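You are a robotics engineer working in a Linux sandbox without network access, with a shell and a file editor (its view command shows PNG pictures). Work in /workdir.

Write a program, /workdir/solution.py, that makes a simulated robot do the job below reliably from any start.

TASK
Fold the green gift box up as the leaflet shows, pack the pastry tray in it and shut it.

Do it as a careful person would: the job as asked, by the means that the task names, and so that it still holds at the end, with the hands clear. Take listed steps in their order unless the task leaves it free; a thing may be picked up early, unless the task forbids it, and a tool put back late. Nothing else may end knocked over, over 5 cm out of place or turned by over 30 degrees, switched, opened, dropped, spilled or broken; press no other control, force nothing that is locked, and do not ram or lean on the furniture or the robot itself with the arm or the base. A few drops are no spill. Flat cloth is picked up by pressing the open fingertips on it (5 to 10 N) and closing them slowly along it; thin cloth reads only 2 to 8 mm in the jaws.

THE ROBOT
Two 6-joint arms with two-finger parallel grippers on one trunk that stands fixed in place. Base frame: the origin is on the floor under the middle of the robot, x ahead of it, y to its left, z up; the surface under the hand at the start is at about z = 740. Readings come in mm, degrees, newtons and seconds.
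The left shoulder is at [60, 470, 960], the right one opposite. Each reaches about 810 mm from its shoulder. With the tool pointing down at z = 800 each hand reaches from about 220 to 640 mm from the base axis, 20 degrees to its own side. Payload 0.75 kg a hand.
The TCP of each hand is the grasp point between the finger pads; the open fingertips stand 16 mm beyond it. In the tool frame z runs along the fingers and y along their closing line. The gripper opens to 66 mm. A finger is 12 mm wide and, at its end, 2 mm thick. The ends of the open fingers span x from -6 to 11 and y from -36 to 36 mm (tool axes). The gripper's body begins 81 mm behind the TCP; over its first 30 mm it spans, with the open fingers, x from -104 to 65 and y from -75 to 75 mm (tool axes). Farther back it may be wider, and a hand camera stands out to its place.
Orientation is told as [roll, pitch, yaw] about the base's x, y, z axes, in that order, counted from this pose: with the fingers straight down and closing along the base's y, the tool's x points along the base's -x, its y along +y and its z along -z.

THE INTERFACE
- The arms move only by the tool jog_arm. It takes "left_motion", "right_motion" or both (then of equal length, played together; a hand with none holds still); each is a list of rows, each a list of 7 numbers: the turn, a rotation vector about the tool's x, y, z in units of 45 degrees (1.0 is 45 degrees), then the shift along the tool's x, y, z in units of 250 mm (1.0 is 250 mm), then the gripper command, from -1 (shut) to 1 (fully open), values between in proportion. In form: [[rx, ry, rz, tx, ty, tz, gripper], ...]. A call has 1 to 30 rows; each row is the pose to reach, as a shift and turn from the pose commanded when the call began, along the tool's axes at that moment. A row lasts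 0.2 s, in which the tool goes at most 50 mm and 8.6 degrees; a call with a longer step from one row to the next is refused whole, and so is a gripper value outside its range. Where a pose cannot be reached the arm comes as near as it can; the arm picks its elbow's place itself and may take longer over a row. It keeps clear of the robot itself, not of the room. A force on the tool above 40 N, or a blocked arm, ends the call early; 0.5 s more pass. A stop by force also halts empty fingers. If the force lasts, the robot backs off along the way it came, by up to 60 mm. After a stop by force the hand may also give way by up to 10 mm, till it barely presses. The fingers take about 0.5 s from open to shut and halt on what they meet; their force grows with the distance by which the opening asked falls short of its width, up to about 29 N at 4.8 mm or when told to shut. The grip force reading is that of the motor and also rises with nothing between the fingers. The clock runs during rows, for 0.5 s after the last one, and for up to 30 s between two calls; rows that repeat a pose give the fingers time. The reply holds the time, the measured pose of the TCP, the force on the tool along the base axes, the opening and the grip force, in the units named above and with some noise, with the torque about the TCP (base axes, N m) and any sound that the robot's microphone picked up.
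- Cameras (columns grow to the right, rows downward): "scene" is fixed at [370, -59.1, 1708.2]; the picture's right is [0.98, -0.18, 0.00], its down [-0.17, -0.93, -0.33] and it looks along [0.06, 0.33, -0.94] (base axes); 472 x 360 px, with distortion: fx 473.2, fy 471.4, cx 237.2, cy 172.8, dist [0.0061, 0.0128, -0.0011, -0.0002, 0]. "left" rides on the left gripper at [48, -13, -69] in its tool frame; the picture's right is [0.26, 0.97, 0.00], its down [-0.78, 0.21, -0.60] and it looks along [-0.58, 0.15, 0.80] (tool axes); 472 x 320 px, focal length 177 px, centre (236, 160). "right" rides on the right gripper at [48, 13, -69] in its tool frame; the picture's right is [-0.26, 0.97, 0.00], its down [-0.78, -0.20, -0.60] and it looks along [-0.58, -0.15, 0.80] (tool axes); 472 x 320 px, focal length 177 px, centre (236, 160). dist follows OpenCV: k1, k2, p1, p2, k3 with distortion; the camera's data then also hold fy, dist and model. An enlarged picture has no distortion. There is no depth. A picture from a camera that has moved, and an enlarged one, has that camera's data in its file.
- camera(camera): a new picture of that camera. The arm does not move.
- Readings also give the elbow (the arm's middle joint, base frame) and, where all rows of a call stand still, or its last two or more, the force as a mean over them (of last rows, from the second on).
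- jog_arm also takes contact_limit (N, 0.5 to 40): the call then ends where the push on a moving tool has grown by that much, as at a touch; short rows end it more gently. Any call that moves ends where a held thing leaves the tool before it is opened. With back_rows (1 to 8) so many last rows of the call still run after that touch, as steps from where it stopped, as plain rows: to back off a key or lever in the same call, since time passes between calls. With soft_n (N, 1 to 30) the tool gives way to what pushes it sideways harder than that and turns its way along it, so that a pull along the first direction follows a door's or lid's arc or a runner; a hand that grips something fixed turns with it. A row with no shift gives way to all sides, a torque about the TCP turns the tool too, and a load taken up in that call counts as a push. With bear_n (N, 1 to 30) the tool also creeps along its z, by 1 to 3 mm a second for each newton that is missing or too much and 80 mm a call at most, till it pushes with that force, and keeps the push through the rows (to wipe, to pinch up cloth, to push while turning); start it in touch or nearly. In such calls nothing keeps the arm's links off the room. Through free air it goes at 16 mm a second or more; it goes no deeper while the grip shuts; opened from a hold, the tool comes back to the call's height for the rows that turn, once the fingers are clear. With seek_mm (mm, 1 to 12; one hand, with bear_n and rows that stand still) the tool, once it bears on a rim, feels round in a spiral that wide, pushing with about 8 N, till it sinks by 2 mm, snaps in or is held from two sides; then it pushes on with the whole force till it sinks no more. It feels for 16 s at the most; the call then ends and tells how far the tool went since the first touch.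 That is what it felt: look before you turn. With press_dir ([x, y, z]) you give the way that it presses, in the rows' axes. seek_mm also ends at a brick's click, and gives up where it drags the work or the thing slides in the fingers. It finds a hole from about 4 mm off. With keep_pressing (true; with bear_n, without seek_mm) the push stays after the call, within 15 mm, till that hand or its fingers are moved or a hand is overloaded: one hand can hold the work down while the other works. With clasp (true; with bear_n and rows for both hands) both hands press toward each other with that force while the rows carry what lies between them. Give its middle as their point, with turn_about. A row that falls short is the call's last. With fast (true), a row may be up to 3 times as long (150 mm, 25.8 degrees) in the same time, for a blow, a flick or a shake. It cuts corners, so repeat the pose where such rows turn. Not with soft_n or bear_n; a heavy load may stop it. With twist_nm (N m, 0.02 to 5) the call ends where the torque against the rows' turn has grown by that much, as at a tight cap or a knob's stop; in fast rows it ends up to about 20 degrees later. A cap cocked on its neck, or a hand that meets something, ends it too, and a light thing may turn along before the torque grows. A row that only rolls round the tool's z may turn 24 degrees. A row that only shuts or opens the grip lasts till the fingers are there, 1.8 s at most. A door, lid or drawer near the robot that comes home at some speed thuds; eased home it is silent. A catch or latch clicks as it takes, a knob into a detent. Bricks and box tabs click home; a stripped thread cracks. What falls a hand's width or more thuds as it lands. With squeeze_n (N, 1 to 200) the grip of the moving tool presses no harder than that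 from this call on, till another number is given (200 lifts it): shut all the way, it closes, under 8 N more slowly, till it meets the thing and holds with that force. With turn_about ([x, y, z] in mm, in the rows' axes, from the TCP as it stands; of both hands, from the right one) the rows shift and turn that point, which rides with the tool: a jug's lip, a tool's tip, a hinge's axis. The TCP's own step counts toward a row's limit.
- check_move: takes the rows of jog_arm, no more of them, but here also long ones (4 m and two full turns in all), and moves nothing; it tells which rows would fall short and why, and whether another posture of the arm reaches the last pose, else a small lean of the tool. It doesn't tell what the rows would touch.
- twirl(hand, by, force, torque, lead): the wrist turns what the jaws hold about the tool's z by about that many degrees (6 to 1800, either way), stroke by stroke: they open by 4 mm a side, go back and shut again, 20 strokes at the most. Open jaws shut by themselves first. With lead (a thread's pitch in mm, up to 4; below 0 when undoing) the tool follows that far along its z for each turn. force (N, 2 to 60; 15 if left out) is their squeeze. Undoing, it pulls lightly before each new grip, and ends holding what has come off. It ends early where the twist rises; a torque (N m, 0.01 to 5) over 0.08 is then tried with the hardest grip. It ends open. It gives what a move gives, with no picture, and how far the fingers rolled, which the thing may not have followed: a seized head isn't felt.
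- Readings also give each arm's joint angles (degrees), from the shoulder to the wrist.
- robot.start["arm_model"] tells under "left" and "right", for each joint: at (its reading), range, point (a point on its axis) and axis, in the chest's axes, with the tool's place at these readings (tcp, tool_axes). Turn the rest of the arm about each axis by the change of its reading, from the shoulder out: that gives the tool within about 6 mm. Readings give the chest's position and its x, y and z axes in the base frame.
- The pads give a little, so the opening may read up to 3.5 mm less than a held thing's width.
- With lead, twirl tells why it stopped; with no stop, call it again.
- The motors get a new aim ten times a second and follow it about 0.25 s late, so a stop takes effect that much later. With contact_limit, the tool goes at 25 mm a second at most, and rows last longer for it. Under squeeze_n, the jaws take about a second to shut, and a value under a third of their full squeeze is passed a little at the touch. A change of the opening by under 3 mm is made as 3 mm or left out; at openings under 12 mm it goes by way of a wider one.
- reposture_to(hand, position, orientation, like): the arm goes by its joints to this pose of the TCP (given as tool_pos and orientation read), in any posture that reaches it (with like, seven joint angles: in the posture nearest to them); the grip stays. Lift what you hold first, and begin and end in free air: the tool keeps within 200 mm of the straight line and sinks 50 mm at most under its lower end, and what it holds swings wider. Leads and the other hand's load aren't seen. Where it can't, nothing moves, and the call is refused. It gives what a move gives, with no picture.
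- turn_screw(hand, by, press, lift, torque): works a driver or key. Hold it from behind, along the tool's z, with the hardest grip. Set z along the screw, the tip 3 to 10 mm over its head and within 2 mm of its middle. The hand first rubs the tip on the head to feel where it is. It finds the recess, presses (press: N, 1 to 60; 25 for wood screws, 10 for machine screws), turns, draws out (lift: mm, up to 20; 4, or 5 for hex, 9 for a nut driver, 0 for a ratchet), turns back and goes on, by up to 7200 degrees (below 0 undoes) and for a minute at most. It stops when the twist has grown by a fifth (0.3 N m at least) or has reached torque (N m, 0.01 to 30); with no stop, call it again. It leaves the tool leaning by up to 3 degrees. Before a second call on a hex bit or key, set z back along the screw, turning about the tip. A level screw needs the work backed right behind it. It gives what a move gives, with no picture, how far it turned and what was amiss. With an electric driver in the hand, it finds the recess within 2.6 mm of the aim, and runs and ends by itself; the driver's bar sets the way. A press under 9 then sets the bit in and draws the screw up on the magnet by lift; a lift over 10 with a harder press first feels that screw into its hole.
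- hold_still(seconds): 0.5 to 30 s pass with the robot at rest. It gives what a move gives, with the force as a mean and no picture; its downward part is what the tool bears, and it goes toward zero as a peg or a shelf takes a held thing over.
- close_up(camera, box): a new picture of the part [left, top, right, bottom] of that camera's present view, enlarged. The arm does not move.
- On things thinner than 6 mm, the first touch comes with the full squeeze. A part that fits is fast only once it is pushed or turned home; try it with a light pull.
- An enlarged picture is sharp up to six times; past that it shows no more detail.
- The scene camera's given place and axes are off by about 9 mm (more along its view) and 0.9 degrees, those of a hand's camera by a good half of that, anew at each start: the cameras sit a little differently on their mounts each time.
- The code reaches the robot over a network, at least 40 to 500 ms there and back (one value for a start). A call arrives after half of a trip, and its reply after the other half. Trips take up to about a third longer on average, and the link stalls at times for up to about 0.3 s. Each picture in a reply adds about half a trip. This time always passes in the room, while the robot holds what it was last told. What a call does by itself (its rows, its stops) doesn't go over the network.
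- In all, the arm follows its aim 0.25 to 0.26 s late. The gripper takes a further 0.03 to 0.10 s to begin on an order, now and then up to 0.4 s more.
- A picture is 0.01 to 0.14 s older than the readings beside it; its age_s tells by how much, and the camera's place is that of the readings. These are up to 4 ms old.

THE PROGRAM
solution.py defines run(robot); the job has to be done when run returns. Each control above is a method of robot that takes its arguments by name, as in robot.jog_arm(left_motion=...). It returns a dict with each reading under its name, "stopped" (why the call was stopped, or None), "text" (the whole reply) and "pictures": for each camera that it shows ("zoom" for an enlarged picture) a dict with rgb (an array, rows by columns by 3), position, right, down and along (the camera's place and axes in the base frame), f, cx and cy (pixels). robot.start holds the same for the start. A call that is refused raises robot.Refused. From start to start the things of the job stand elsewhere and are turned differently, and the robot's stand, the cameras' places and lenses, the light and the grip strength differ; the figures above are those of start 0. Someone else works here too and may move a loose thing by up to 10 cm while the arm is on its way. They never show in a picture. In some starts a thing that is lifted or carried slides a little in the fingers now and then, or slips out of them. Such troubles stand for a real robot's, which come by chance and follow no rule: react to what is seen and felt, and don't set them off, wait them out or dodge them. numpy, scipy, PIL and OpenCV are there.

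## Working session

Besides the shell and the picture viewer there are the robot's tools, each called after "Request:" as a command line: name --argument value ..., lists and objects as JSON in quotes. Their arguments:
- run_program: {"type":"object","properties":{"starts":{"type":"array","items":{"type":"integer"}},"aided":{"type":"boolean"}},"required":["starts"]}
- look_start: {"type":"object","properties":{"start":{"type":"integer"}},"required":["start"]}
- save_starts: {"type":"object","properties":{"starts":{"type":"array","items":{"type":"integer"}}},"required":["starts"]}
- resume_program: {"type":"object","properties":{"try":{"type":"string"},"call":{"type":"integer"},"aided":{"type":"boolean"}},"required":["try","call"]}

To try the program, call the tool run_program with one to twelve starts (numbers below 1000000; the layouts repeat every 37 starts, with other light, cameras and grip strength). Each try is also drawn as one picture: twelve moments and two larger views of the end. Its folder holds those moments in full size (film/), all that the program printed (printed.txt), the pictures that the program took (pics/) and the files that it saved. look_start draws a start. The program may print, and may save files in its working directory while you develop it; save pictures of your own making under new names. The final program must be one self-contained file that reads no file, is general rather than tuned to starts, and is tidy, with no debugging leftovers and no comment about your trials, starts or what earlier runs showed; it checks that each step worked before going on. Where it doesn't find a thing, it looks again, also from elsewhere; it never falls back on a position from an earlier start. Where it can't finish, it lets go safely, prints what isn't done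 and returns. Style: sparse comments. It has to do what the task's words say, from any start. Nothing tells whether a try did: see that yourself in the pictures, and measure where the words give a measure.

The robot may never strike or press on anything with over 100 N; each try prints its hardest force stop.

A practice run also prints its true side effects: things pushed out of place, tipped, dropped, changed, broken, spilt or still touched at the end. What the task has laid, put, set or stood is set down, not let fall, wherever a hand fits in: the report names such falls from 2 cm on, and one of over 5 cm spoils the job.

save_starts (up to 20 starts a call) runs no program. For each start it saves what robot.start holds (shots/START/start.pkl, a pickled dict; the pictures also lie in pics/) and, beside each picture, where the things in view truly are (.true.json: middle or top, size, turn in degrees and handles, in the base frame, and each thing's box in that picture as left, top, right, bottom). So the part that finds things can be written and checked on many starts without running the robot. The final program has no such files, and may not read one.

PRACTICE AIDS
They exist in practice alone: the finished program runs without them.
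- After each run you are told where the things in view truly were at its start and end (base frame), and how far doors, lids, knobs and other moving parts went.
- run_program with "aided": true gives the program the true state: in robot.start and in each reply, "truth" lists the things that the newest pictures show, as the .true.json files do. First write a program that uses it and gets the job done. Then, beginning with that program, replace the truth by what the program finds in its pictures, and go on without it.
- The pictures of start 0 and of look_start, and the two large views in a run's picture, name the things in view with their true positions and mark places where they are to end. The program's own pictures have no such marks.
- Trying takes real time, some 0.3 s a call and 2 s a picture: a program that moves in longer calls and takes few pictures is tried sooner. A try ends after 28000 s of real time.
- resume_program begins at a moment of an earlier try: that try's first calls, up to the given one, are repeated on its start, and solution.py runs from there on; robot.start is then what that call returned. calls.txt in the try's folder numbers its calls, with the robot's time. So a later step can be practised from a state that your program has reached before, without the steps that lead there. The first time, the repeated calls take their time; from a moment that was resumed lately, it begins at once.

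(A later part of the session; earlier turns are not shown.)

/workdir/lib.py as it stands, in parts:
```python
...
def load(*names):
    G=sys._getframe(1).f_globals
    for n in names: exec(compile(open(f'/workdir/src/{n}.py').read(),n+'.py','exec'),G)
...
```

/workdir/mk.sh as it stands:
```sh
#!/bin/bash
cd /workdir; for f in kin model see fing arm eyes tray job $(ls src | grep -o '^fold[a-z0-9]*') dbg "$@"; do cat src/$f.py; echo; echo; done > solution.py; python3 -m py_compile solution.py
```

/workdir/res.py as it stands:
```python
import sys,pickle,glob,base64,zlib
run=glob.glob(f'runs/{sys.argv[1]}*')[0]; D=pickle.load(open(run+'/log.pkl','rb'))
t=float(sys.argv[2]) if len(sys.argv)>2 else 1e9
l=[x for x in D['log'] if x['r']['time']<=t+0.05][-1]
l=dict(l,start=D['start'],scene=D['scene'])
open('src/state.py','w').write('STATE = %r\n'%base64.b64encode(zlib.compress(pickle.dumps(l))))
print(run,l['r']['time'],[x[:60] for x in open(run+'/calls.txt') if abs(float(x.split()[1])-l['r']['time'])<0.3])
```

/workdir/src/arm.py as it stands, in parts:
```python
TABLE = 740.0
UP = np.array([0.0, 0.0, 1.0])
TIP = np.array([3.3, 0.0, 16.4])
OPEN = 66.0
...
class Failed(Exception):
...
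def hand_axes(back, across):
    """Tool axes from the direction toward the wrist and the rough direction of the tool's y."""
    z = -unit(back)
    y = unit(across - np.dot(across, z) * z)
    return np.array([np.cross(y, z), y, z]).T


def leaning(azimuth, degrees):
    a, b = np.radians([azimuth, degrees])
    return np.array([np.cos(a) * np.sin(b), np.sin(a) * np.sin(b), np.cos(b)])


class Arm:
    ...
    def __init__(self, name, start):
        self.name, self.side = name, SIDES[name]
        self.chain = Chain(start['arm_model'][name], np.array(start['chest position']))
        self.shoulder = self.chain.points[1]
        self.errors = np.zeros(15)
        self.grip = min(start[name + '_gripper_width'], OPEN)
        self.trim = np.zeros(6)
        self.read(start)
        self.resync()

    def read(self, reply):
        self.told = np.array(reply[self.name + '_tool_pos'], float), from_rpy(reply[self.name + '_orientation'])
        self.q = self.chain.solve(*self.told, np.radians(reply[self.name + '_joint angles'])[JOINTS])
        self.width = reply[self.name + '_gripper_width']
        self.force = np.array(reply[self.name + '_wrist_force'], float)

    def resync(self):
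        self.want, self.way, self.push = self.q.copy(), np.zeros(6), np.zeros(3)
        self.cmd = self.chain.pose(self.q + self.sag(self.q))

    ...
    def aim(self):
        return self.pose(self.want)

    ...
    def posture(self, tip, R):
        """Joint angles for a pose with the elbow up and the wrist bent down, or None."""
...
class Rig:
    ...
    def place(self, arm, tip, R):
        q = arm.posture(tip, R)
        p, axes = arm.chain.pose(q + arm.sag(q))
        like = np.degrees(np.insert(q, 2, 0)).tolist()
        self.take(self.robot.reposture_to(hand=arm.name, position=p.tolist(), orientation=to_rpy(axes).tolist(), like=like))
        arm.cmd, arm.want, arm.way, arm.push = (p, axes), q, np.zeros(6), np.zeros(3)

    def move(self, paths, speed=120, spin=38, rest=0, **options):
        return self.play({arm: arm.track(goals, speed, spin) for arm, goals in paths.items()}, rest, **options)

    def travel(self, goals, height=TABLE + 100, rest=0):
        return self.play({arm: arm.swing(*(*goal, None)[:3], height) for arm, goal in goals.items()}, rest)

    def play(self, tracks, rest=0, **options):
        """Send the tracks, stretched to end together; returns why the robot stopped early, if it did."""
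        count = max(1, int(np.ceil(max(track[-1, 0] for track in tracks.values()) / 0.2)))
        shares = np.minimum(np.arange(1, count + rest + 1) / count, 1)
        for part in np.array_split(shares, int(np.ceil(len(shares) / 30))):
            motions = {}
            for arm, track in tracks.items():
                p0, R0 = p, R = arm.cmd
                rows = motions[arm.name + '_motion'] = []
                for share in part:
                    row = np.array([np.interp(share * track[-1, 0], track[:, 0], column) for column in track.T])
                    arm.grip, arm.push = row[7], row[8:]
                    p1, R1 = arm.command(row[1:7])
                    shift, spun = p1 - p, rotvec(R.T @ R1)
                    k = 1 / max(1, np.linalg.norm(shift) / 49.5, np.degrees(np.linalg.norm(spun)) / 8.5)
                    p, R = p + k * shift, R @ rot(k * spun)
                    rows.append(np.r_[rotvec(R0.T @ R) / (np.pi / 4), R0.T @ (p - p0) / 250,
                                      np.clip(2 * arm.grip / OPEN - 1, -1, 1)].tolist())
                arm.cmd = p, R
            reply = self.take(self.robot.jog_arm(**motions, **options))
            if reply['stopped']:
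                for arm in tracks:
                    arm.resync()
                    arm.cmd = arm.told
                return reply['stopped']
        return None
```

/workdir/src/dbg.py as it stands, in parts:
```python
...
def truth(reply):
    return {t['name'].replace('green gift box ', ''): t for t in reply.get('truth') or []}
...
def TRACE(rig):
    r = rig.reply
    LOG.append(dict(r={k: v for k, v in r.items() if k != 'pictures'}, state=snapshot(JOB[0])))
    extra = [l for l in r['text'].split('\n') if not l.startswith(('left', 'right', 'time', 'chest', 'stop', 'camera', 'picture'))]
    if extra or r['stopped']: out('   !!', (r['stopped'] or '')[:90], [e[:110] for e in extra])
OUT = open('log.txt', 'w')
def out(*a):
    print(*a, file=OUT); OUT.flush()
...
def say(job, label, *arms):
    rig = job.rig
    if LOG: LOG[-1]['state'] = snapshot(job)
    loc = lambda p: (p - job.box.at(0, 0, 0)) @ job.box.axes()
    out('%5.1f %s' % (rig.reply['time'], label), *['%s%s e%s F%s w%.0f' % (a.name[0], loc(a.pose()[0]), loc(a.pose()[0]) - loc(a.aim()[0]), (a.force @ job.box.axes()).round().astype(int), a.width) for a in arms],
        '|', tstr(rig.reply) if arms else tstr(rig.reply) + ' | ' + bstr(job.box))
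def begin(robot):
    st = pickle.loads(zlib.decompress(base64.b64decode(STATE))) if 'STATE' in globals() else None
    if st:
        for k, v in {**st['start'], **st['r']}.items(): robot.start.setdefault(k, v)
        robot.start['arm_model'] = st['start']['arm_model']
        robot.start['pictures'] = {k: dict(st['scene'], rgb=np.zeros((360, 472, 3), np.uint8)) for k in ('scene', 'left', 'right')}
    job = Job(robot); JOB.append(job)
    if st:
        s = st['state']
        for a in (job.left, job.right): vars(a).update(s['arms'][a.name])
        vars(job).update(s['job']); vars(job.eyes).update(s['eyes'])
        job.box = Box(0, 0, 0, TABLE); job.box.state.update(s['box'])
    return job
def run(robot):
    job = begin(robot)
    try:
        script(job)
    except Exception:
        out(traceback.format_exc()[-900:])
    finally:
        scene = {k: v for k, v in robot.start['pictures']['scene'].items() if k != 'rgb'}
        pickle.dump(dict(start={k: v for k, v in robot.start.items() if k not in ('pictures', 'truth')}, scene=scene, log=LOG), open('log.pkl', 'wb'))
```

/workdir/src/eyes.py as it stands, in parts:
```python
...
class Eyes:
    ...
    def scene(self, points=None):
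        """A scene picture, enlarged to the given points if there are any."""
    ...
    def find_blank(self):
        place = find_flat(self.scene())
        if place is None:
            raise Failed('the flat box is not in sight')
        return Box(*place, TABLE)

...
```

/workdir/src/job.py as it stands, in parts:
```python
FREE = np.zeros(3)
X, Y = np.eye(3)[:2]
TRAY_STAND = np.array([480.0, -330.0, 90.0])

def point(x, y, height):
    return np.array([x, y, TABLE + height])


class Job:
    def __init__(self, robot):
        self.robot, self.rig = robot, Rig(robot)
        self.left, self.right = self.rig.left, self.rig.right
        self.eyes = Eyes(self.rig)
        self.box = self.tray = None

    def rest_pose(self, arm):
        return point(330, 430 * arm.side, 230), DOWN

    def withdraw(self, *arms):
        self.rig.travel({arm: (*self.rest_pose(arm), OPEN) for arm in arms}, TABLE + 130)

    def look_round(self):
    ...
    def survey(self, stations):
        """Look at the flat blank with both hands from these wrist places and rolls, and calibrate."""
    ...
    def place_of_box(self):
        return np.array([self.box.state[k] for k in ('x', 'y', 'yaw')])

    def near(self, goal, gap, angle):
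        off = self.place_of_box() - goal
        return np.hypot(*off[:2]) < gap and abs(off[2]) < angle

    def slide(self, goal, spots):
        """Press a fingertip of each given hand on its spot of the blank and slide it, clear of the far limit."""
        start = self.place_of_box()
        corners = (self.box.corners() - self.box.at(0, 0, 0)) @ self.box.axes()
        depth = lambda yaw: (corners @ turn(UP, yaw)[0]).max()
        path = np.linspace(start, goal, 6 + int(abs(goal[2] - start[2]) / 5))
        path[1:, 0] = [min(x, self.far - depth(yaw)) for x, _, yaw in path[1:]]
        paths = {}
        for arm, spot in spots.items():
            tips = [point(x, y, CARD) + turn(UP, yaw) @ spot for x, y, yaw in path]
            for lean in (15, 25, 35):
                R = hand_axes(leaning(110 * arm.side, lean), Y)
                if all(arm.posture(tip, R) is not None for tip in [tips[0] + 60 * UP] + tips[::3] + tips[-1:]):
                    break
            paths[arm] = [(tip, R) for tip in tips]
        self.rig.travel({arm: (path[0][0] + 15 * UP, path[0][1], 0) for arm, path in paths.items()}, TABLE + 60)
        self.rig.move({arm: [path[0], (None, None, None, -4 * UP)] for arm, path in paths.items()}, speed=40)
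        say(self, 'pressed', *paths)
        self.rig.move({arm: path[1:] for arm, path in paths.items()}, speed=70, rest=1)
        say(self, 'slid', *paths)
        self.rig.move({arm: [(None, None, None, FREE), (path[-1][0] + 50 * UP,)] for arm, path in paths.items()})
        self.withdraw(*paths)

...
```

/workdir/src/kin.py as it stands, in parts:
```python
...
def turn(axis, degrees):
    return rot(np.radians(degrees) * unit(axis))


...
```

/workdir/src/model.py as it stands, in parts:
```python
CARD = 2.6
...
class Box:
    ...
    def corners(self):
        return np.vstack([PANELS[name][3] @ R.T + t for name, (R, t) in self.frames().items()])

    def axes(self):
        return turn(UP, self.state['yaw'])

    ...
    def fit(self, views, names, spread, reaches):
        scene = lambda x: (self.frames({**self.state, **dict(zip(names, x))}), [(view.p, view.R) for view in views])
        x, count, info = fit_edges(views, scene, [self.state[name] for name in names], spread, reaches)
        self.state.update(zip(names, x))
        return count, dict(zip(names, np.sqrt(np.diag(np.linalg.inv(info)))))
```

View /workdir/v/a.png

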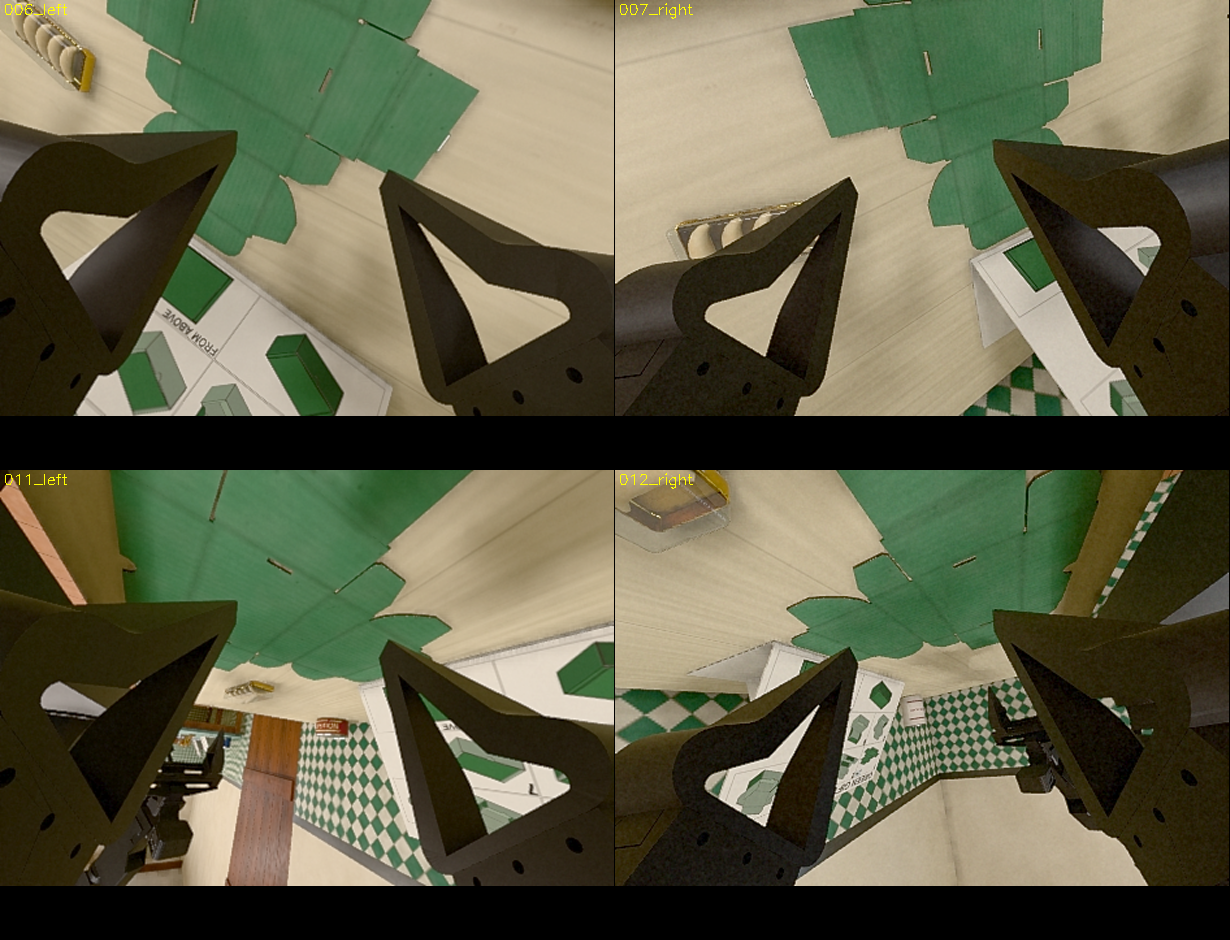

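```bash
cd /workdir
python3 res.py 016 31 ; sed -n 25,32p runs/016_start3/calls.txt | cut -c1-100
cat > src/e.py <<'E'
def low(R, width=0.0):
    return 5.1 * abs(R[2, 0]) + (width / 2 + 2) * abs(R[2, 1])
def drag(job, goal, spots, N=9, mu=0.0):
    start = job.place_of_box()
    path = np.linspace(start, goal, 6 + int(abs(goal[2] - start[2]) / 5))
    paths = {}
    for arm, spot in spots.items():
        tips = [point(x, y, CARD) + turn(UP, yaw) @ [*spot, 0] for x, y, yaw in path]
        for lean in (10, 20, 30):
            R = hand_axes(leaning(95 * arm.side, lean), Y)
            if all(arm.posture(tip, R) is not None for tip in [tips[0] + 60 * UP] + tips[::3] + tips[-1:]):
                break
        paths[arm] = [(tip + low(R) * UP, R) for tip in tips]
    job.rig.travel({arm: (path[0][0] + 15 * UP, path[0][1], 0) for arm, path in paths.items()}, TABLE + 60)
    job.rig.move({arm: [path[0], (None, None, None, -N * UP)] for arm, path in paths.items()}, speed=40)
    say(job, 'pressed', *paths)
    n = len(path)
    for a, b in ((1, n // 3), (n // 3, 2 * n // 3), (2 * n // 3, n)):
        job.rig.move({arm: path[a:b] for arm, path in paths.items()}, speed=70)
        say(job, 'slid', *paths)
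    job.rig.move({arm: [(None, None, None, FREE), (path[-1][0] + 50 * UP,)] for arm, path in paths.items()})
    job.withdraw(*paths)
    job.box = job.eyes.find_blank()
    job.box.fit([job.eyes.scene(job.box.corners())], ['x', 'y', 'yaw'], [20, 20, 6], [16, 10, 6, 4, 3])
    say(job, 'blank')
def script(job):
    say(job, 'begin')
    drag(job, [300, -25, -5], {job.right: (0, 0)})
    drag(job, [330, 0, 55], {job.left: (160, 100), job.right: (-70, -108)})
    drag(job, [350, 0, 90], {job.left: (232, 0), job.right: (-80, -108)})
E
./mk.sh state e
```

```text
runs/016_start3 30.1 ['22 30.1 s jog_arm\n']
25 34.8 s camera
26 35.0 s close_up
27 38.5 s jog_arm
28 39.9 s jog_arm
29 43.5 s jog_arm
30 45.0 s jog_arm
31 48.4 s jog_arm
32 48.5 s camera
```

```bash
cd /workdir && python3 res.py 016 34.7 && ./mk.sh state e
```

```text
runs/016_start3 34.7 ['24 34.7 s jog_arm\n', '25 34.8 s camera\n', '26 35.0 s close_up\n']
```

Request:
resume_program --try "runs/016_start3" --call 24 --aided true

```text
start 3: the program ran to its end; ended at 62 s after 18 calls; force stops 0; side effects: none; picture: runs/017_start3/film.png
truly, at the start (base frame, mm): green gift box middle [316.0, 35.0, 741.0], turned -95.0 degrees; pastry tray middle [406.0, -260.0, 754.0], turned -105.0 degrees; green gift box inside top [320.0, 35.0, 743.0], turned -95.0 degrees; green gift box left outer wall middle [326.0, 151.0, 741.0], turned to -0.0 degrees (shut 90.0, open 0.0); green gift box left back ear middle [403.0, 136.0, 741.0], turned to 0.0 degrees (shut 90.0, open 0.0); green gift box left wall top middle [329.0, 182.0, 741.0], turned to -0.0 degrees (shut 90.0, open 0.0); green gift box back wall middle [395.0, 29.0, 741.0], turned to -0.0 degrees (shut 90.0, open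 0.0); green gift box left front ear middle [248.0, 149.0, 741.0], turned to -0.0 degrees (shut 90.0, open 0.0); green gift box left inner wall middle [331.0, 212.0, 741.0], turned to -0.0 degrees (shut 90.0, open 0.0); green gift box front wall middle [238.0, 42.0, 741.0], turned to 0.0 degrees (shut 90.0, open 0.0); green gift box left lid wing middle [481.0, 118.0, 741.0], turned to 0.0 degrees (shut 90.0, open 0.0); green gift box lid middle [472.0, 22.0, 741.0], turned to -0.0 degrees (shut 90.0, open 0.0); green gift box right outer wall middle [306.0, -80.0, 741.0], turned to -0.0 degrees (shut 90.0, open 0.0); green gift box right back ear middle [384.0, -78.0, 741.0], turned to 0.0 degrees (shut 90.0, open 0.0); green gift box right front ear middle [230.0, -65.0, 741.0], turned to -0.0 degrees (shut 90.0, open 0.0); green gift box right wall top middle [303.0, -111.0, 741.0], turned to -0.0 degrees (shut 90.0, open 0.0)
truly, at the end (base frame, mm): green gift box middle [301.0, -12.0, 742.0], turned -90.0 degrees; pastry tray middle [486.0, -326.0, 754.0], turned -90.0 degrees; green gift box inside top [305.0, -12.0, 743.0], turned -90.0 degrees; green gift box right inner wall middle [302.0, -189.0, 742.0], turned to -0.0 degrees (shut 90.0, open 0.0); green gift box left inner wall middle [301.0, 165.0, 742.0], turned to -0.0 degrees (shut 90.0, open 0.0); green gift box right wall top middle [302.0, -159.0, 742.0], turned to -0.0 degrees (shut 90.0, open 0.0); green gift box left wall top middle [301.0, 135.0, 742.0], turned to -0.0 degrees (shut 90.0, open 0.0); green gift box right outer wall middle [302.0, -128.0, 742.0], turned to 0.0 degrees (shut 90.0, open 0.0); green gift box right back ear middle [379.0, -119.0, 742.0], turned to 0.0 degrees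 (shut 90.0, open 0.0); green gift box left outer wall middle [301.0, 104.0, 742.0], turned to 0.0 degrees (shut 90.0, open 0.0); green gift box right front ear middle [224.0, -120.0, 742.0], turned to 0.0 degrees (shut 90.0, open 0.0); green gift box left back ear middle [379.0, 95.0, 742.0], turned to 0.2 degrees (shut 90.0, open 0.0); green gift box right lid wing middle [459.0, -109.0, 742.0], turned to 0.1 degrees (shut 90.0, open 0.0); green gift box left front ear middle [224.0, 95.0, 742.0], turned to 0.0 degrees (shut 90.0, open 0.0); green gift box left lid wing middle [458.0, 85.0, 742.0], turned to -0.0 degrees (shut 90.0, open 0.0)
truly, parts that move: green gift box left outer wall turns from 90 (shut) to 0 (open) degrees: -0 at the start, -0 to 0.1 on the way, 0 at the end; green gift box left back ear turns from 90 (shut) to 0 (open) degrees: 0 at the start, 0 to 0.2 on the way, 0.2 at the end; green gift box left wall top turns from 90 (shut) to 0 (open) degrees: -0 at the start, -0 to -0 on the way, -0 at the end; green gift box back wall turns from 90 (shut) to 0 (open) degrees: -0 at the start, -0 to -0 on the way, -0 at the end; green gift box left front ear turns from 90 (shut) to 0 (open) degrees: -0 at the start, -0 to -0 on the way, 0 at the end; green gift box left inner wall turns from 90 (shut) to 0 (open) degrees: -0 at the start, -0 to -0 on the way, -0 at the end; green gift box front wall turns from 90 (shut) to 0 (open) degrees: 0 at the start, 0 to 0.1 on the way, 0.1 at the end; green gift box left lid wing turns from 90 (shut) to 0 (open) degrees: 0 at the start, 0 to 0.1 on the way, -0 at the end
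```

```bash
cd /workdir; ./lg
```

```text
== runs/017_start3
 34.7 begin | box 316,35,741 y-5 t0 tray 486,-326,754 y-90 t0  | est 311.2,32.4 y-5.1 
 39.9 pressed r[-1.8  0.6  3.8] e[-1.8  0.6  0.8] F[ 2  3 11] w0 | box 316,35,741 y-5 t0 tray 486,-326,754 y-90 t0 
 40.7 slid r[-5.1 -9.6  3.8] e[-3.9  2.1  0.8] F[ 3 11  3] w0 | box 312,26,741 y-5 t0 tray 486,-326,754 y-90 t0 
 41.6 slid r[ -8.  -33.2   3.7] e[-4.4  1.7  0.7] F[ 3 10  3] w0 | box 308,6,741 y-3 t0 tray 486,-326,754 y-90 t0 
 42.7 slid r[-10.9 -55.9   3.7] e[-4.9  2.3  0.7] F[3 9 6] w0 | box 303,-14,741 y-2 t0 tray 486,-326,754 y-90 t0 
 48.0 blank | box 303,-15,742 y-2 t0 tray 486,-326,754 y-90 t0  | est 298.3,-17.8 y-2.2 
 52.5 pressed l[160.3  99.8   5.8] e[ 0.3 -0.2  2.7] F[ 0 -2  2] w0 r[ -70.  -108.8    8.8] e[-0.  -0.8  5.8] F[1 1 4] w0 | box 303,-15,742 y-2 t0 tray 486,-326,754 y-90 t0 
 53.9 slid l[137.4 140.    2.6] e[-0.7 -1.2 -0.4] F[10 -8 -5] w0 r[ -34.4 -115.6   10.4] e[-1.   1.6  7.4] F[-3 -4  3] w0 | box 301,-12,742 y0 t0 tray 486,-326,754 y-90 t0 
 55.5 slid l[ 91.1 184.5   3.8] e[ 0.3 -2.   0.8] F[ 7 -6 -4] w0 r[  23.8 -115.1   10.1] e[-1.8  1.6  7.1] F[-5 -4  2] w0 | box 301,-12,742 y0 t0 tray 486,-326,754 y-90 t0 
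 57.2 slid l[ 35.  206.9   3.8] e[ 1.4 -0.8  0.8] F[ 6 -4 -5] w0 r[ 82.9 -96.9  10.9] e[-1.   1.5  7.9] F[-6 -5  3] w0 | box 301,-12,742 y0 t0 tray 486,-326,754 y-90 t0 
 61.8 blank | box 301,-12,742 y0 t0 tray 486,-326,754 y-90 t0  | est 296.4,-15.1 y-0.0 
ile "solution.py", line 925, in run
    script(job)
    ~~~~~~^^^^^
  File "solution.py", line 965, in script
    drag(job, [350, 0, 90], {job.left: (232, 0), job.right: (-80, -108)})
    ~~~~^^^^^^^^^^^^^^^^^^^^^^^^^^^^^^^^^^^^^^^^^^^^^^^^^^^^^^^^^^^^^^^^^
  File "solution.py", line 949, in drag
    job.rig.travel({arm: (path[0][0] + 15 * UP, path[0][1], 0) for arm, path in paths.items()}, TABLE + 60)
    ~~~~~~~~~~~~~~^^^^^^^^^^^^^^^^^^^^^^^^^^^^^^^^^^^^^^^^^^^^^^^^^^^^^^^^^^^^^^^^^^^^^^^^^^^^^^^^^^^^^^^^^
  File "solution.py", line 488, in travel
    return self.play({arm: arm.swing(*(*goal, None)[:3], height) for arm, goal in goals.items()}, rest)
                           ~~~~~~~~~^^^^^^^^^^^^^^^^^^^^^^^^^^^^
  File "solution.py", line 445, in swing
    raise Failed(f'the {self.name} hand cannot reach {np.round(tip)}')
<run_path>.Failed: the left hand cannot reach [528. -15. 759.]
```

```bash
cd /workdir && python3 -c "
import pickle
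D=pickle.load(open('runs/017_start3/log.pkl','rb'))
for l in D['log']:
    r=l['r']
    if 50<r['time']<54: print(r['text'][:1500]); print([k for k in r if k not in ('text',)][-8:]); print('---')
" | cut -c1-220 | grep -v -e joint -e elbow -e torque -e grasp | head -60
```

```text
time: 51.5
left_tool_pos: [468.4, 80.2, 775.3]
left_orientation: [-8.2, -3.0, -2.4]
left_wrist_force: [0.2, 0.0, 3.0]
left_gripper_width: 0.0
right_tool_pos: [227.9, -117.0, 776.4]
right_orientation: [11.3, -2.1, -1.1]
right_wrist_force: [0.8, -0.6, 2.9]
right_gripper_width: 0.0
chest position: [-0.1, 0.0, 960.1]
chest axes: [[1.0, 0.0, 0.0], [0.0, 1.0, 0.0], [0.0, 0.0, 1.0]]
---
time: 52.5
left_tool_pos: [468.6, 79.7, 759.8]
left_orientation: [-8.2, -3.0, -2.4]
left_wrist_force: [-0.2, -1.9, 2.4]
left_gripper_width: 0.0
right_tool_pos: [227.6, -117.3, 766.1]
right_orientation: [11.2, -2.1, -1.2]
right_wrist_force: [0.6, 0.7, 3.6]
right_gripper_width: 0.0
right hand out of reach, approached as far as the arm can: row 2 (row 2: the arm would meet the robot's body; short by 6.0 mm and 0.0 degrees)
chest position: [-0.1, 0.0, 960.1]
chest axes: [[1.0, 0.0, 0.0], [0.0, 1.0, 0.0], [0.0, 0.0, 1.0]]
---
time: 53.9
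left_tool_pos: [447.1, 120.6, 756.7]
left_orientation: [-8.3, -2.4, -2.8]
left_wrist_force: [9.3, -8.5, -5.2]
left_gripper_width: 0.0
right_tool_pos: [264.0, -125.9, 767.5]
right_orientation: [11.3, -2.0, -0.6]
right_wrist_force: [-3.6, -3.9, 3.2]
right_gripper_width: 0.0
chest position: [-0.1, 0.0, 960.1]
chest axes: [[1.0, 0.0, 0.0], [0.0, 1.0, 0.0], [0.0, 0.0, 1.0]]
---
```

```bash
cd /workdir && cat > src/e.py <<'E'
import re
def script(job):
    rig, arm = job.rig, job.right
    for yaw, az, lean in ((0, 0, 0), (90, 0, 0), (-90, 0, 0), (140, 0, 0), (0, -90, 30), (0, -90, 55), (0, 0, 30), (90, -90, 30)):
        R = hand_axes(leaning(az, lean), turn(UP, yaw) @ Y)
        start = point(330, -100, 100)
        if arm.posture(start, R) is None:
            out('skip', yaw, az, lean); continue
        rig.travel({arm: (start, R, 0)}, rest=1)
        p0, R0 = arm.cmd
        res = []
        for h in (2, 20, 40, 60, 80, 100, 120):
            a = point(330, -100, h) - R0 @ TIP
            rows = [np.r_[0, 0, 0, R0.T @ (a + [x - 330, 0, 0] - p0) / 250, -1].tolist() for x in range(290, 140, -5)]
            t = job.robot.check_move(right_motion=rows)['text']
            m = re.search(r'row (\d+): ([^;]*); short by ([\d.]+)', t)
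            res.append((h, m and 295 - 5 * int(m[1]), m and m[3], m and m[2][-12:]))
            if h == 2 and yaw == 0 and lean == 0: out(t[:600])
        out(yaw, az, lean, res)
E
./mk.sh state e
```

```text
(no output)
```

Request:
resume_program --try "runs/016_start3" --call 24

```text
start 3: the program ran to its end; ended at 70 s after 65 calls; force stops 0; side effects: none; picture: runs/018_start3/film.png
truly, at the start (base frame, mm): green gift box middle [316.0, 35.0, 741.0], turned -95.0 degrees; pastry tray middle [406.0, -260.0, 754.0], turned -105.0 degrees; green gift box inside top [320.0, 35.0, 743.0], turned -95.0 degrees; green gift box left outer wall middle [326.0, 151.0, 741.0], turned to -0.0 degrees (shut 90.0, open 0.0); green gift box left back ear middle [403.0, 136.0, 741.0], turned to 0.0 degrees (shut 90.0, open 0.0); green gift box left wall top middle [329.0, 182.0, 741.0], turned to -0.0 degrees (shut 90.0, open 0.0); green gift box back wall middle [395.0, 29.0, 741.0], turned to -0.0 degrees (shut 90.0, open 0.0); green gift box left front ear middle [248.0, 149.0, 741.0], turned to -0.0 degrees (shut 90.0, open 0.0); green gift box left inner wall middle [331.0, 212.0, 741.0], turned to -0.0 degrees (shut 90.0, open 0.0); green gift box front wall middle [238.0, 42.0, 741.0], turned to 0.0 degrees (shut 90.0, open 0.0); green gift box left lid wing middle [481.0, 118.0, 741.0], turned to 0.0 degrees (shut 90.0, open 0.0); green gift box lid middle [472.0, 22.0, 741.0], turned to -0.0 degrees (shut 90.0, open 0.0); green gift box right outer wall middle [306.0, -80.0, 741.0], turned to -0.0 degrees (shut 90.0, open 0.0); green gift box right back ear middle [384.0, -78.0, 741.0], turned to 0.0 degrees (shut 90.0, open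 0.0); green gift box right front ear middle [230.0, -65.0, 741.0], turned to -0.0 degrees (shut 90.0, open 0.0); green gift box right wall top middle [303.0, -111.0, 741.0], turned to -0.0 degrees (shut 90.0, open 0.0)
truly, at the end (base frame, mm): green gift box middle [316.0, 35.0, 741.0], turned -95.0 degrees; pastry tray middle [486.0, -326.0, 754.0], turned -90.0 degrees; green gift box inside top [320.0, 35.0, 743.0], turned -95.0 degrees; green gift box right wall top middle [303.0, -111.0, 741.0], turned to -0.0 degrees (shut 90.0, open 0.0); green gift box right outer wall middle [306.0, -80.0, 741.0], turned to -0.0 degrees (shut 90.0, open 0.0); green gift box right inner wall middle [301.0, -141.0, 741.0], turned to -0.0 degrees (shut 90.0, open 0.0); green gift box right back ear middle [384.0, -78.0, 741.0], turned to 0.0 degrees (shut 90.0, open 0.0); green gift box right front ear middle [230.0, -65.0, 741.0], turned to -0.0 degrees (shut 90.0, open 0.0); green gift box right lid wing middle [464.0, -75.0, 741.0], turned to 0.0 degrees (shut 90.0, open 0.0); green gift box back wall middle [395.0, 29.0, 741.0], turned to -0.0 degrees (shut 90.0, open 0.0); green gift box front wall middle [238.0, 42.0, 741.0], turned to 0.0 degrees (shut 90.0, open 0.0); green gift box lid middle [472.0, 22.0, 741.0], turned to -0.0 degrees (shut 90.0, open 0.0); green gift box tuck flap middle [545.0, 15.0, 741.0], turned to -0.0 degrees (shut 90.0, open 0.0); green gift box left back ear middle [403.0, 136.0, 741.0], turned to 0.0 degrees (shut 90.0, open 0.0); green gift box left outer wall middle [326.0, 151.0, 741.0], turned to -0.0 degrees (shut 90.0, open 0.0); green gift box left lid wing middle [481.0, 118.0, 741.0], turned to 0.0 degrees (shut 90.0, open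 0.0)
truly, parts that move: green gift box left outer wall turns from 90 (shut) to 0 (open) degrees: -0 at the start, -0 to -0 on the way, -0 at the end; green gift box left back ear turns from 90 (shut) to 0 (open) degrees: 0 at the start, 0 to 0 on the way, 0 at the end; green gift box left wall top turns from 90 (shut) to 0 (open) degrees: -0 at the start, -0 to -0 on the way, -0 at the end; green gift box back wall turns from 90 (shut) to 0 (open) degrees: -0 at the start, -0 to -0 on the way, -0 at the end; green gift box left front ear turns from 90 (shut) to 0 (open) degrees: -0 at the start, -0 to -0 on the way, -0 at the end; green gift box left inner wall turns from 90 (shut) to 0 (open) degrees: -0 at the start, -0 to -0 on the way, -0 at the end; green gift box front wall turns from 90 (shut) to 0 (open) degrees: 0 at the start, 0 to 0 on the way, 0 at the end; green gift box left lid wing turns from 90 (shut) to 0 (open) degrees: 0 at the start, 0 to 0 on the way, 0 at the end
```

```bash
cd /workdir; ./lg
```

```text
== runs/018_start3
right hand would fall short: row 12, 13, 14, 15, 16, 17, 18, 19, 20, 21, 22, 23, 24, 25, 26, 27, 28, 29, 30 (row 12: the arm would meet the robot's body; short by 7.0 mm and 0.0 degrees; no clear posture reaches the last pose from here)
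0 0 0 [(2, 235, '7.0', "robot's body"), (20, 200, '6.0', "robot's body"), (40, 195, '6.0', "robot's body"), (60, 185, '7.0', "robot's body"), (80, 180, '7.0', "robot's body"), (100, None, None, None), (120, None, None, None)]
90 0 0 [(2, 255, '3.0', "robot's body"), (20, 205, '3.0', "robot's body"), (40, 200, '5.0', "robot's body"), (60, 190, '6.0', "robot's body"), (80, 180, '6.0', "robot's body"), (100, None, None, None), (120, None, None, None)]
-90 0 0 [(2, 255, '4.0', "robot's body"), (20, 205, '3.0', "robot's body"), (40, 200, '5.0', "robot's body"), (60, 190, '7.0', "robot's body"), (80, 180, '6.0', "robot's body"), (100, None, None, None), (120, None, None, None)]
140 0 0 [(2, 240, '7.0', "robot's body"), (20, 215, '6.0', "robot's body"), (40, 210, '6.0', "robot's body"), (60, 200, '4.0', "robot's body"), (80, 185, '6.0', "robot's body"), (100, None, None, None), (120, None, None, None)]
0 -90 30 [(2, 240, '4.0', "robot's body"), (20, 200, '7.0', "robot's body"), (40, 200, '7.0', "robot's body"), (60, 195, '5.0', "robot's body"), (80, 185, '4.0', "robot's body"), (100, None, None, None), (120, None, None, None)]
0 -90 55 [(2, 235, '6.0', "robot's body"), (20, 235, '6.0', "robot's body"), (40, 200, '7.0', "robot's body"), (60, 200, '3.0', "robot's body"), (80, 195, '4.0', "robot's body"), (100, 185, '7.0', "robot's body"), (120, None, None, None)]
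0 0 30 [(2, 170, '5.0', "robot's body"), (20, 175, '6.0', "robot's body"), (40, 180, '4.0', "robot's body"), (60, 180, '4.0', "robot's body"), (80, 180, '4.0', "robot's body"), (100, None, None, None), (120, None, None, None)]
90 -90 30 [(2, 255, '4.0', "robot's body"), (20, 250, '8.0', "robot's body"), (40, 200, '8.0', "robot's body"), (60, 200, '3.0', "robot's body"), (80, 185, '5.0', "robot's body"), (100, None, None, None), (120, None, None, None)]
```

```bash
cd /workdir
python3 - <<'E'
import re
s=open('/workdir/src/arm.py').read()
s=s.replace("""            if reply['stopped']:
                for arm in tracks:
                    arm.resync()
                    arm.cmd = arm.told
                return reply['stopped']
""","""            if reply['stopped'] or 'out of reach' in reply['text']:
                for arm in tracks:
                    arm.resync()
                    arm.adrift = True
                    if reply['stopped']:
                        arm.cmd = arm.told
                return reply['stopped'] or 'out of reach'
""")
s=s.replace("""        self.trim = np.zeros(6)
""","""        self.trim = np.zeros(6)
        self.adrift = True
""")
s=s.replace("""(p, axes), q, np.zeros(6), np.zeros(3)
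""","""(p, axes), q, np.zeros(6), np.zeros(3)
        arm.adrift = False
""")
open('/workdir/src/arm.py','w').write(s)
s=open('/workdir/src/job.py').read()
i=s.index('    def slide(')
s=s[:i]+'''    def pressing(self, arm, spots, path):
        """Fingertip poses that follow the first of these spots which the arm can reach all along the blank's path."""
        for spot in spots:
            tips = [point(x, y, CARD) + turn(UP, yaw) @ [*spot, 0] for x, y, yaw in path]
            for lean in (10, 20, 30, 38):
                R = hand_axes(leaning((80 + lean) * arm.side, lean), Y)
                if min(tip[0] for tip in tips) > NEAREST and all(
                        arm.posture(tip, R) is not None for tip in [tips[0] + 60 * UP, *tips[::3], tips[-1] + 50 * UP]):
                    return [(tip + overhang(R) * UP, R) for tip in tips]
        return None

    def slide(self, goal, spots):
        """Press a fingertip of each given hand on the blank and slide it, clear of the far limit."""
        start = self.place_of_box()
        corners = (self.box.corners() - self.box.at(0, 0, 0)) @ self.box.axes()
        depth = lambda yaw: (corners @ turn(UP, yaw)[0]).max()
        path = np.linspace(start, goal, 6 + int(abs(goal[2] - start[2]) / 5))
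        path[1:, 0] = [min(x, self.far - depth(yaw)) for x, _, yaw in path[1:]]
        paths = {arm: self.pressing(arm, choices, path) for arm, choices in spots.items()}
        if None in paths.values():
            return False
        self.rig.travel({arm: (path[0][0] + 15 * UP, path[0][1], 0) for arm, path in paths.items()}, TABLE + 60)
        self.rig.move({arm: [path[0], (None, None, None, -9 * UP)] for arm, path in paths.items()}, speed=40)
        say(self, 'pressed', *paths)
        self.rig.move({arm: path[1:] for arm, path in paths.items()}, speed=80, rest=1)
        say(self, 'slid', *paths)
        self.rig.move({arm: [(None, None, None, FREE), (path[-1][0] + 50 * UP,)] for arm, path in paths.items()})
        self.withdraw(*paths)
        return True

    def lay_out(self):
        """Slide the blank between the arms, its front to the right one, and calibrate there."""
        goal = np.array([self.middle, 0, 90])
        for attempt in range(8):
            self.box = self.eyes.find_blank()
            self.box.fit([self.eyes.scene(self.box.corners())], ['x', 'y', 'yaw'], [20, 20, 6], [16, 10, 6, 4, 3])
            say(self, 'blank')
            x, y, yaw = self.place_of_box()
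            if self.near(goal, 22, 10):
                return self.survey([((330, 200, 300), 90), ((420, 230, 270), 10), ((290, 260, 230), 120)])
            pair = {self.left: [(150, 100), (170, 40), (78, 108), (0, 120), (100, 0)],
                    self.right: [(0, -170), (0, -120), (-78, -108), (-75, 0), (78, -108)]}
            strokes = np.clip(goal[2] + 3 - yaw, [-125, -70, -35], [125, 70, 35])
            if abs(y) > 70 or not any(self.slide([*goal[:2], yaw + stroke], pair) for stroke in strokes):
                self.slide([*goal[:2], yaw], {self.left if y > -40 else self.right: [(u, 0) for u in (30, 80, 140, -70)]})
        raise Failed('the blank could not be laid out')
'''
s=s.replace('''TRAY_STAND =''','''NEAREST = 272
TRAY_STAND =''',1)
s=s.replace('''class Job:''','''def overhang(R):
    """How far the lowest corner of a fingertip lies under its middle."""
    return 5.1 * abs(R[2, 0]) + 2 * abs(R[2, 1])


class Job:''')
s=s.replace('''for arm in arms}, TABLE + 130)
''','''for arm in arms}, height)
        for arm in arms:
            if arm.adrift:
                self.rig.place(arm, *self.rest_pose(arm))
''').replace('def withdraw(self, *arms):','def withdraw(self, *arms, height=TABLE + 130):')
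open('/workdir/src/job.py','w').write(s)
s=open('/workdir/src/dbg.py').read()
s=s.replace("""    extra = [l for l in r['text'].split('\\n') if not l.startswith(('left', 'right', 'time', 'chest', 'stop', 'camera', 'picture'))]""","""    extra = [l for l in r['text'].split('\\n') if not l.startswith(('left_', 'right_', 'time', 'chest', 'stop', 'camera', 'picture'))]""")
s=s.replace("[e[:110] for e in extra]","[e.replace('approached as far as the arm can', '')[:150] for e in extra]")
s=s.replace("def run(robot):","""VIEWS = []
def keep_views(job, views, names):
    VIEWS.append(dict(t=job.rig.reply['time'], names=names, state=dict(job.box.state), truth=truth(job.rig.reply),
                      views=[dict(rgb=v.rgb.astype(np.uint8), position=v.p, right=v.R[:, 0], down=v.R[:, 1], along=v.R[:, 2], f=v.f[0], fy=v.f[1], cx=v.c[0], cy=v.c[1]) for v in views]))
def run(robot):""")
s=s.replace("    finally:\n","    finally:\n        pickle.dump(VIEWS, open('views.pkl', 'wb'))\n")
open('/workdir/src/dbg.py','w').write(s)
E
cat > src/fold1.py <<'E'
class Crease:
    """A level crease: its point, and the level direction in which its panel lies when flat."""

    def __init__(self, origin, out):
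        self.origin, self.out = origin, out

    def along(self, angle):
        return np.cos(np.radians(angle)) * self.out + np.sin(np.radians(angle)) * UP

    def at(self, radius, angle, under=0.0):
        return self.origin + radius * self.along(angle) - under * self.along(angle + 90)

    def hand(self, lean):
        """Tool axes that lean outward and close across the crease."""
        return hand_axes(self.along(90 - lean), self.out * np.sign(self.out[1]))

    def finger(self, place, lean, width=OPEN):
        """The goal that brings the inner edge of the outer fingertip to the place."""
        return place - width / 2 * self.along(-lean), self.hand(lean), width


class Folding(Job):
    def crease(self, u, v, du, dv):
        return Crease(self.box.at(u, v, CARD / 2), self.box.axes() @ [du, dv, 0])

    def look(self, names, spread, arms, scene=True):
        views = [self.eyes.hand(arm) for arm in arms] + ([self.eyes.scene(self.box.corners())] if scene else [])
        keep_views(self, views, names)
        count, doubt = self.box.fit(views, ['x', 'y', 'yaw'] + names, [8, 8, 3] + [spread] * len(names), [16, 10, 6, 4, 3])
        say(self, 'look %d %s' % (count, np.array(list(doubt.values()))))

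    def pry(self, worker, holder, crease, length, angle=38):
        """Stand a finger at the flat panel's edge, slide the card against it and lift the edge by friction."""
        lean, out = 10, crease.out
        stand = crease.at(length + 5, 0) + (0.4 - CARD / 2) * UP
        self.rig.move({worker: [crease.finger(stand + 8 * UP, lean)]})
        self.rig.move({worker: [crease.finger(stand, lean), (None, None, None, -8 * UP)]}, speed=30)
        say(self, 'stand', worker, holder)
        held, weight = holder.aim()[0], holder.push[2] * UP
        self.rig.move({holder: [(held + 7 * out, None, None, weight + 9 * out)]}, speed=20, rest=1)
        say(self, 'pushed', worker, holder)
        crease.origin = crease.origin + 5 * out
        arc = [(*crease.finger(crease.at(length, a, 0.9), lean), -7 * crease.along(a)) for a in np.linspace(0, angle, 8)]
        self.rig.move({worker: [(None, None, None, -3 * UP - 7 * out)]})
        say(self, 'bearing', worker, holder)
        self.rig.move({worker: arc}, speed=70, rest=1)
        say(self, 'pried', worker, holder)
        self.rig.move({worker: [(*crease.finger(crease.at(length + 12, angle), lean), FREE)],
                       holder: [(held + 5 * out, None, None, weight)]})
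        self.box.state['x'] += 5 * out[0]
        self.box.state['y'] += 5 * out[1]
        say(self, 'let go', worker, holder)

    def raise_front(self):
        worker, holder = self.right, self.left
        crease = self.crease(-51.5, -22, -1, 0)
        spot, R = self.box.at(16, -22, CARD), crease.hand(-33)
        self.rig.travel({holder: (spot + 15 * UP, R, 0), worker: crease.finger(crease.at(62, 0) + 25 * UP, 10)}, TABLE + 60)
        self.rig.move({holder: [(spot + overhang(R) * UP,), (None, None, None, -12 * UP)]}, speed=40)
        self.pry(worker, holder, crease, 54.9)
        self.box.state['front'] = 12
        self.rig.move({worker: [(crease.at(75, 25), crease.hand(40), 0)]}, rest=1)
        self.look(['front'], 10, [worker, holder])
        crease = self.crease(-51.5, -22, -1, 0)
        R = crease.hand(40)
        self.rig.move({worker: [(crease.at(64, 0) + 3 * UP, R), (crease.at(52, 0) + 2 * UP,)]}, speed=40)
        say(self, 'under', worker, holder)
        for part in ([(51, 15), (49, 30), (43, 45)], [(38, 60), (36, 75), (35, 90)], [(35, 105), (35, 120), (35, 135)], [(35, 150), (35, 160), (35, 170)]):
            self.rig.move({worker: [(crease.at(r, a, 3.3),) for r, a in part]}, speed=50)
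            say(self, 'fold', worker, holder)
        self.rig.move({worker: [(None, None, None, -6 * UP)]}, rest=1)
        say(self, 'flat', worker, holder)
        self.rig.move({worker: [(crease.at(35, 160, 3.3), None, None, FREE)] + [(crease.at(38, a, 3.3),) for a in (140, 120, 100, 80, 65)]}, speed=70, rest=1)
        say(self, 'eased', worker, holder)
        self.box.state['front'] = 86
        self.rig.move({worker: [(crease.at(110, 50),)]}, rest=1)
        self.look(['front'], 10, [worker, holder])
E
sed -i 's/job = Job(robot)/job = Folding(robot)/' src/dbg.py
cat > src/e.py <<'E'
def script(job):
    job.lay_out()
    say(job, 'laid')
    job.raise_front()
E
./mk.sh state e
```

```text
(no output)
```

Request:
resume_program --try "runs/016_start3" --call 24 --aided true

```text
start 3: the program ran to its end; ended at 107 s after 53 calls; force stops 0; side effects: gift box is still touched; picture: runs/019_start3/film.png
truly, at the start (base frame, mm): green gift box middle [316.0, 35.0, 741.0], turned -95.0 degrees; pastry tray middle [406.0, -260.0, 754.0], turned -105.0 degrees; green gift box inside top [320.0, 35.0, 743.0], turned -95.0 degrees; green gift box left outer wall middle [326.0, 151.0, 741.0], turned to -0.0 degrees (shut 90.0, open 0.0); green gift box left back ear middle [403.0, 136.0, 741.0], turned to 0.0 degrees (shut 90.0, open 0.0); green gift box left wall top middle [329.0, 182.0, 741.0], turned to -0.0 degrees (shut 90.0, open 0.0); green gift box back wall middle [395.0, 29.0, 741.0], turned to -0.0 degrees (shut 90.0, open 0.0); green gift box left front ear middle [248.0, 149.0, 741.0], turned to -0.0 degrees (shut 90.0, open 0.0); green gift box left inner wall middle [331.0, 212.0, 741.0], turned to -0.0 degrees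 (shut 90.0, open 0.0); green gift box front wall middle [238.0, 42.0, 741.0], turned to 0.0 degrees (shut 90.0, open 0.0); green gift box left lid wing middle [481.0, 118.0, 741.0], turned to 0.0 degrees (shut 90.0, open 0.0); green gift box lid middle [472.0, 22.0, 741.0], turned to -0.0 degrees (shut 90.0, open 0.0); green gift box right outer wall middle [306.0, -80.0, 741.0], turned to -0.0 degrees (shut 90.0, open 0.0); green gift box right back ear middle [384.0, -78.0, 741.0], turned to 0.0 degrees (shut 90.0, open 0.0); green gift box right front ear middle [230.0, -65.0, 741.0], turned to -0.0 degrees (shut 90.0, open 0.0); green gift box right wall top middle [303.0, -111.0, 741.0], turned to -0.0 degrees (shut 90.0, open 0.0)
truly, at the end (base frame, mm): green gift box middle [353.0, 8.0, 741.0], turned -2.0 degrees; pastry tray middle [486.0, -326.0, 754.0], turned -90.0 degrees; green gift box inside top [353.0, 12.0, 743.0], turned -2.0 degrees; green gift box back wall middle [356.0, 87.0, 742.0], turned to 0.0 degrees (shut 90.0, open 0.0); green gift box right outer wall middle [469.0, 3.0, 742.0], turned to 0.1 degrees (shut 90.0, open 0.0); green gift box right back ear middle [463.0, 81.0, 742.0], turned to 0.4 degrees (shut 90.0, open 0.0); green gift box front wall middle [349.0, -71.0, 742.0], turned to 0.1 degrees (shut 90.0, open 0.0); green gift box right wall top middle [499.0, 2.0, 742.0], turned to -0.1 degrees (shut 90.0, open 0.0); green gift box right front ear middle [457.0, -74.0, 742.0], turned to 0.1 degrees (shut 90.0, open 0.0); green gift box lid middle [359.0, 164.0, 742.0], turned to -0.0 degrees (shut 90.0, open 0.0); green gift box left outer wall middle [237.0, 12.0, 742.0], turned to 0.0 degrees (shut 90.0, open 0.0);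 green gift box left back ear middle [249.0, 89.0, 742.0], turned to 0.4 degrees (shut 90.0, open 0.0); green gift box right lid wing middle [456.0, 161.0, 742.0], turned to 0.4 degrees (shut 90.0, open 0.0); green gift box right inner wall middle [529.0, 0.0, 742.0], turned to 0.1 degrees (shut 90.0, open 0.0); green gift box left front ear middle [242.0, -66.0, 742.0], turned to 0.2 degrees (shut 90.0, open 0.0); green gift box left wall top middle [206.0, 14.0, 742.0], turned to -0.0 degrees (shut 90.0, open 0.0)
truly, parts that move: green gift box left outer wall turns from 90 (shut) to 0 (open) degrees: -0 at the start, -0 to -0 on the way, 0 at the end; green gift box left back ear turns from 90 (shut) to 0 (open) degrees: 0 at the start, 0 to 0.4 on the way, 0.4 at the end; green gift box left wall top turns from 90 (shut) to 0 (open) degrees: -0 at the start, -0 to -0 on the way, -0 at the end; green gift box back wall turns from 90 (shut) to 0 (open) degrees: -0 at the start, -0 to -0 on the way, 0 at the end; green gift box left front ear turns from 90 (shut) to 0 (open) degrees: -0 at the start, -0 to 0.2 on the way, 0.2 at the end; green gift box left inner wall turns from 90 (shut) to 0 (open) degrees: -0 at the start, -0 to -0 on the way, -0 at the end; green gift box front wall turns from 90 (shut) to 0 (open) degrees: 0 at the start, 0 to 0.2 on the way, 0.1 at the end; green gift box left lid wing turns from 90 (shut) to 0 (open) degrees: 0 at the start, 0 to 0.2 on the way, 0.2 at the end
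```

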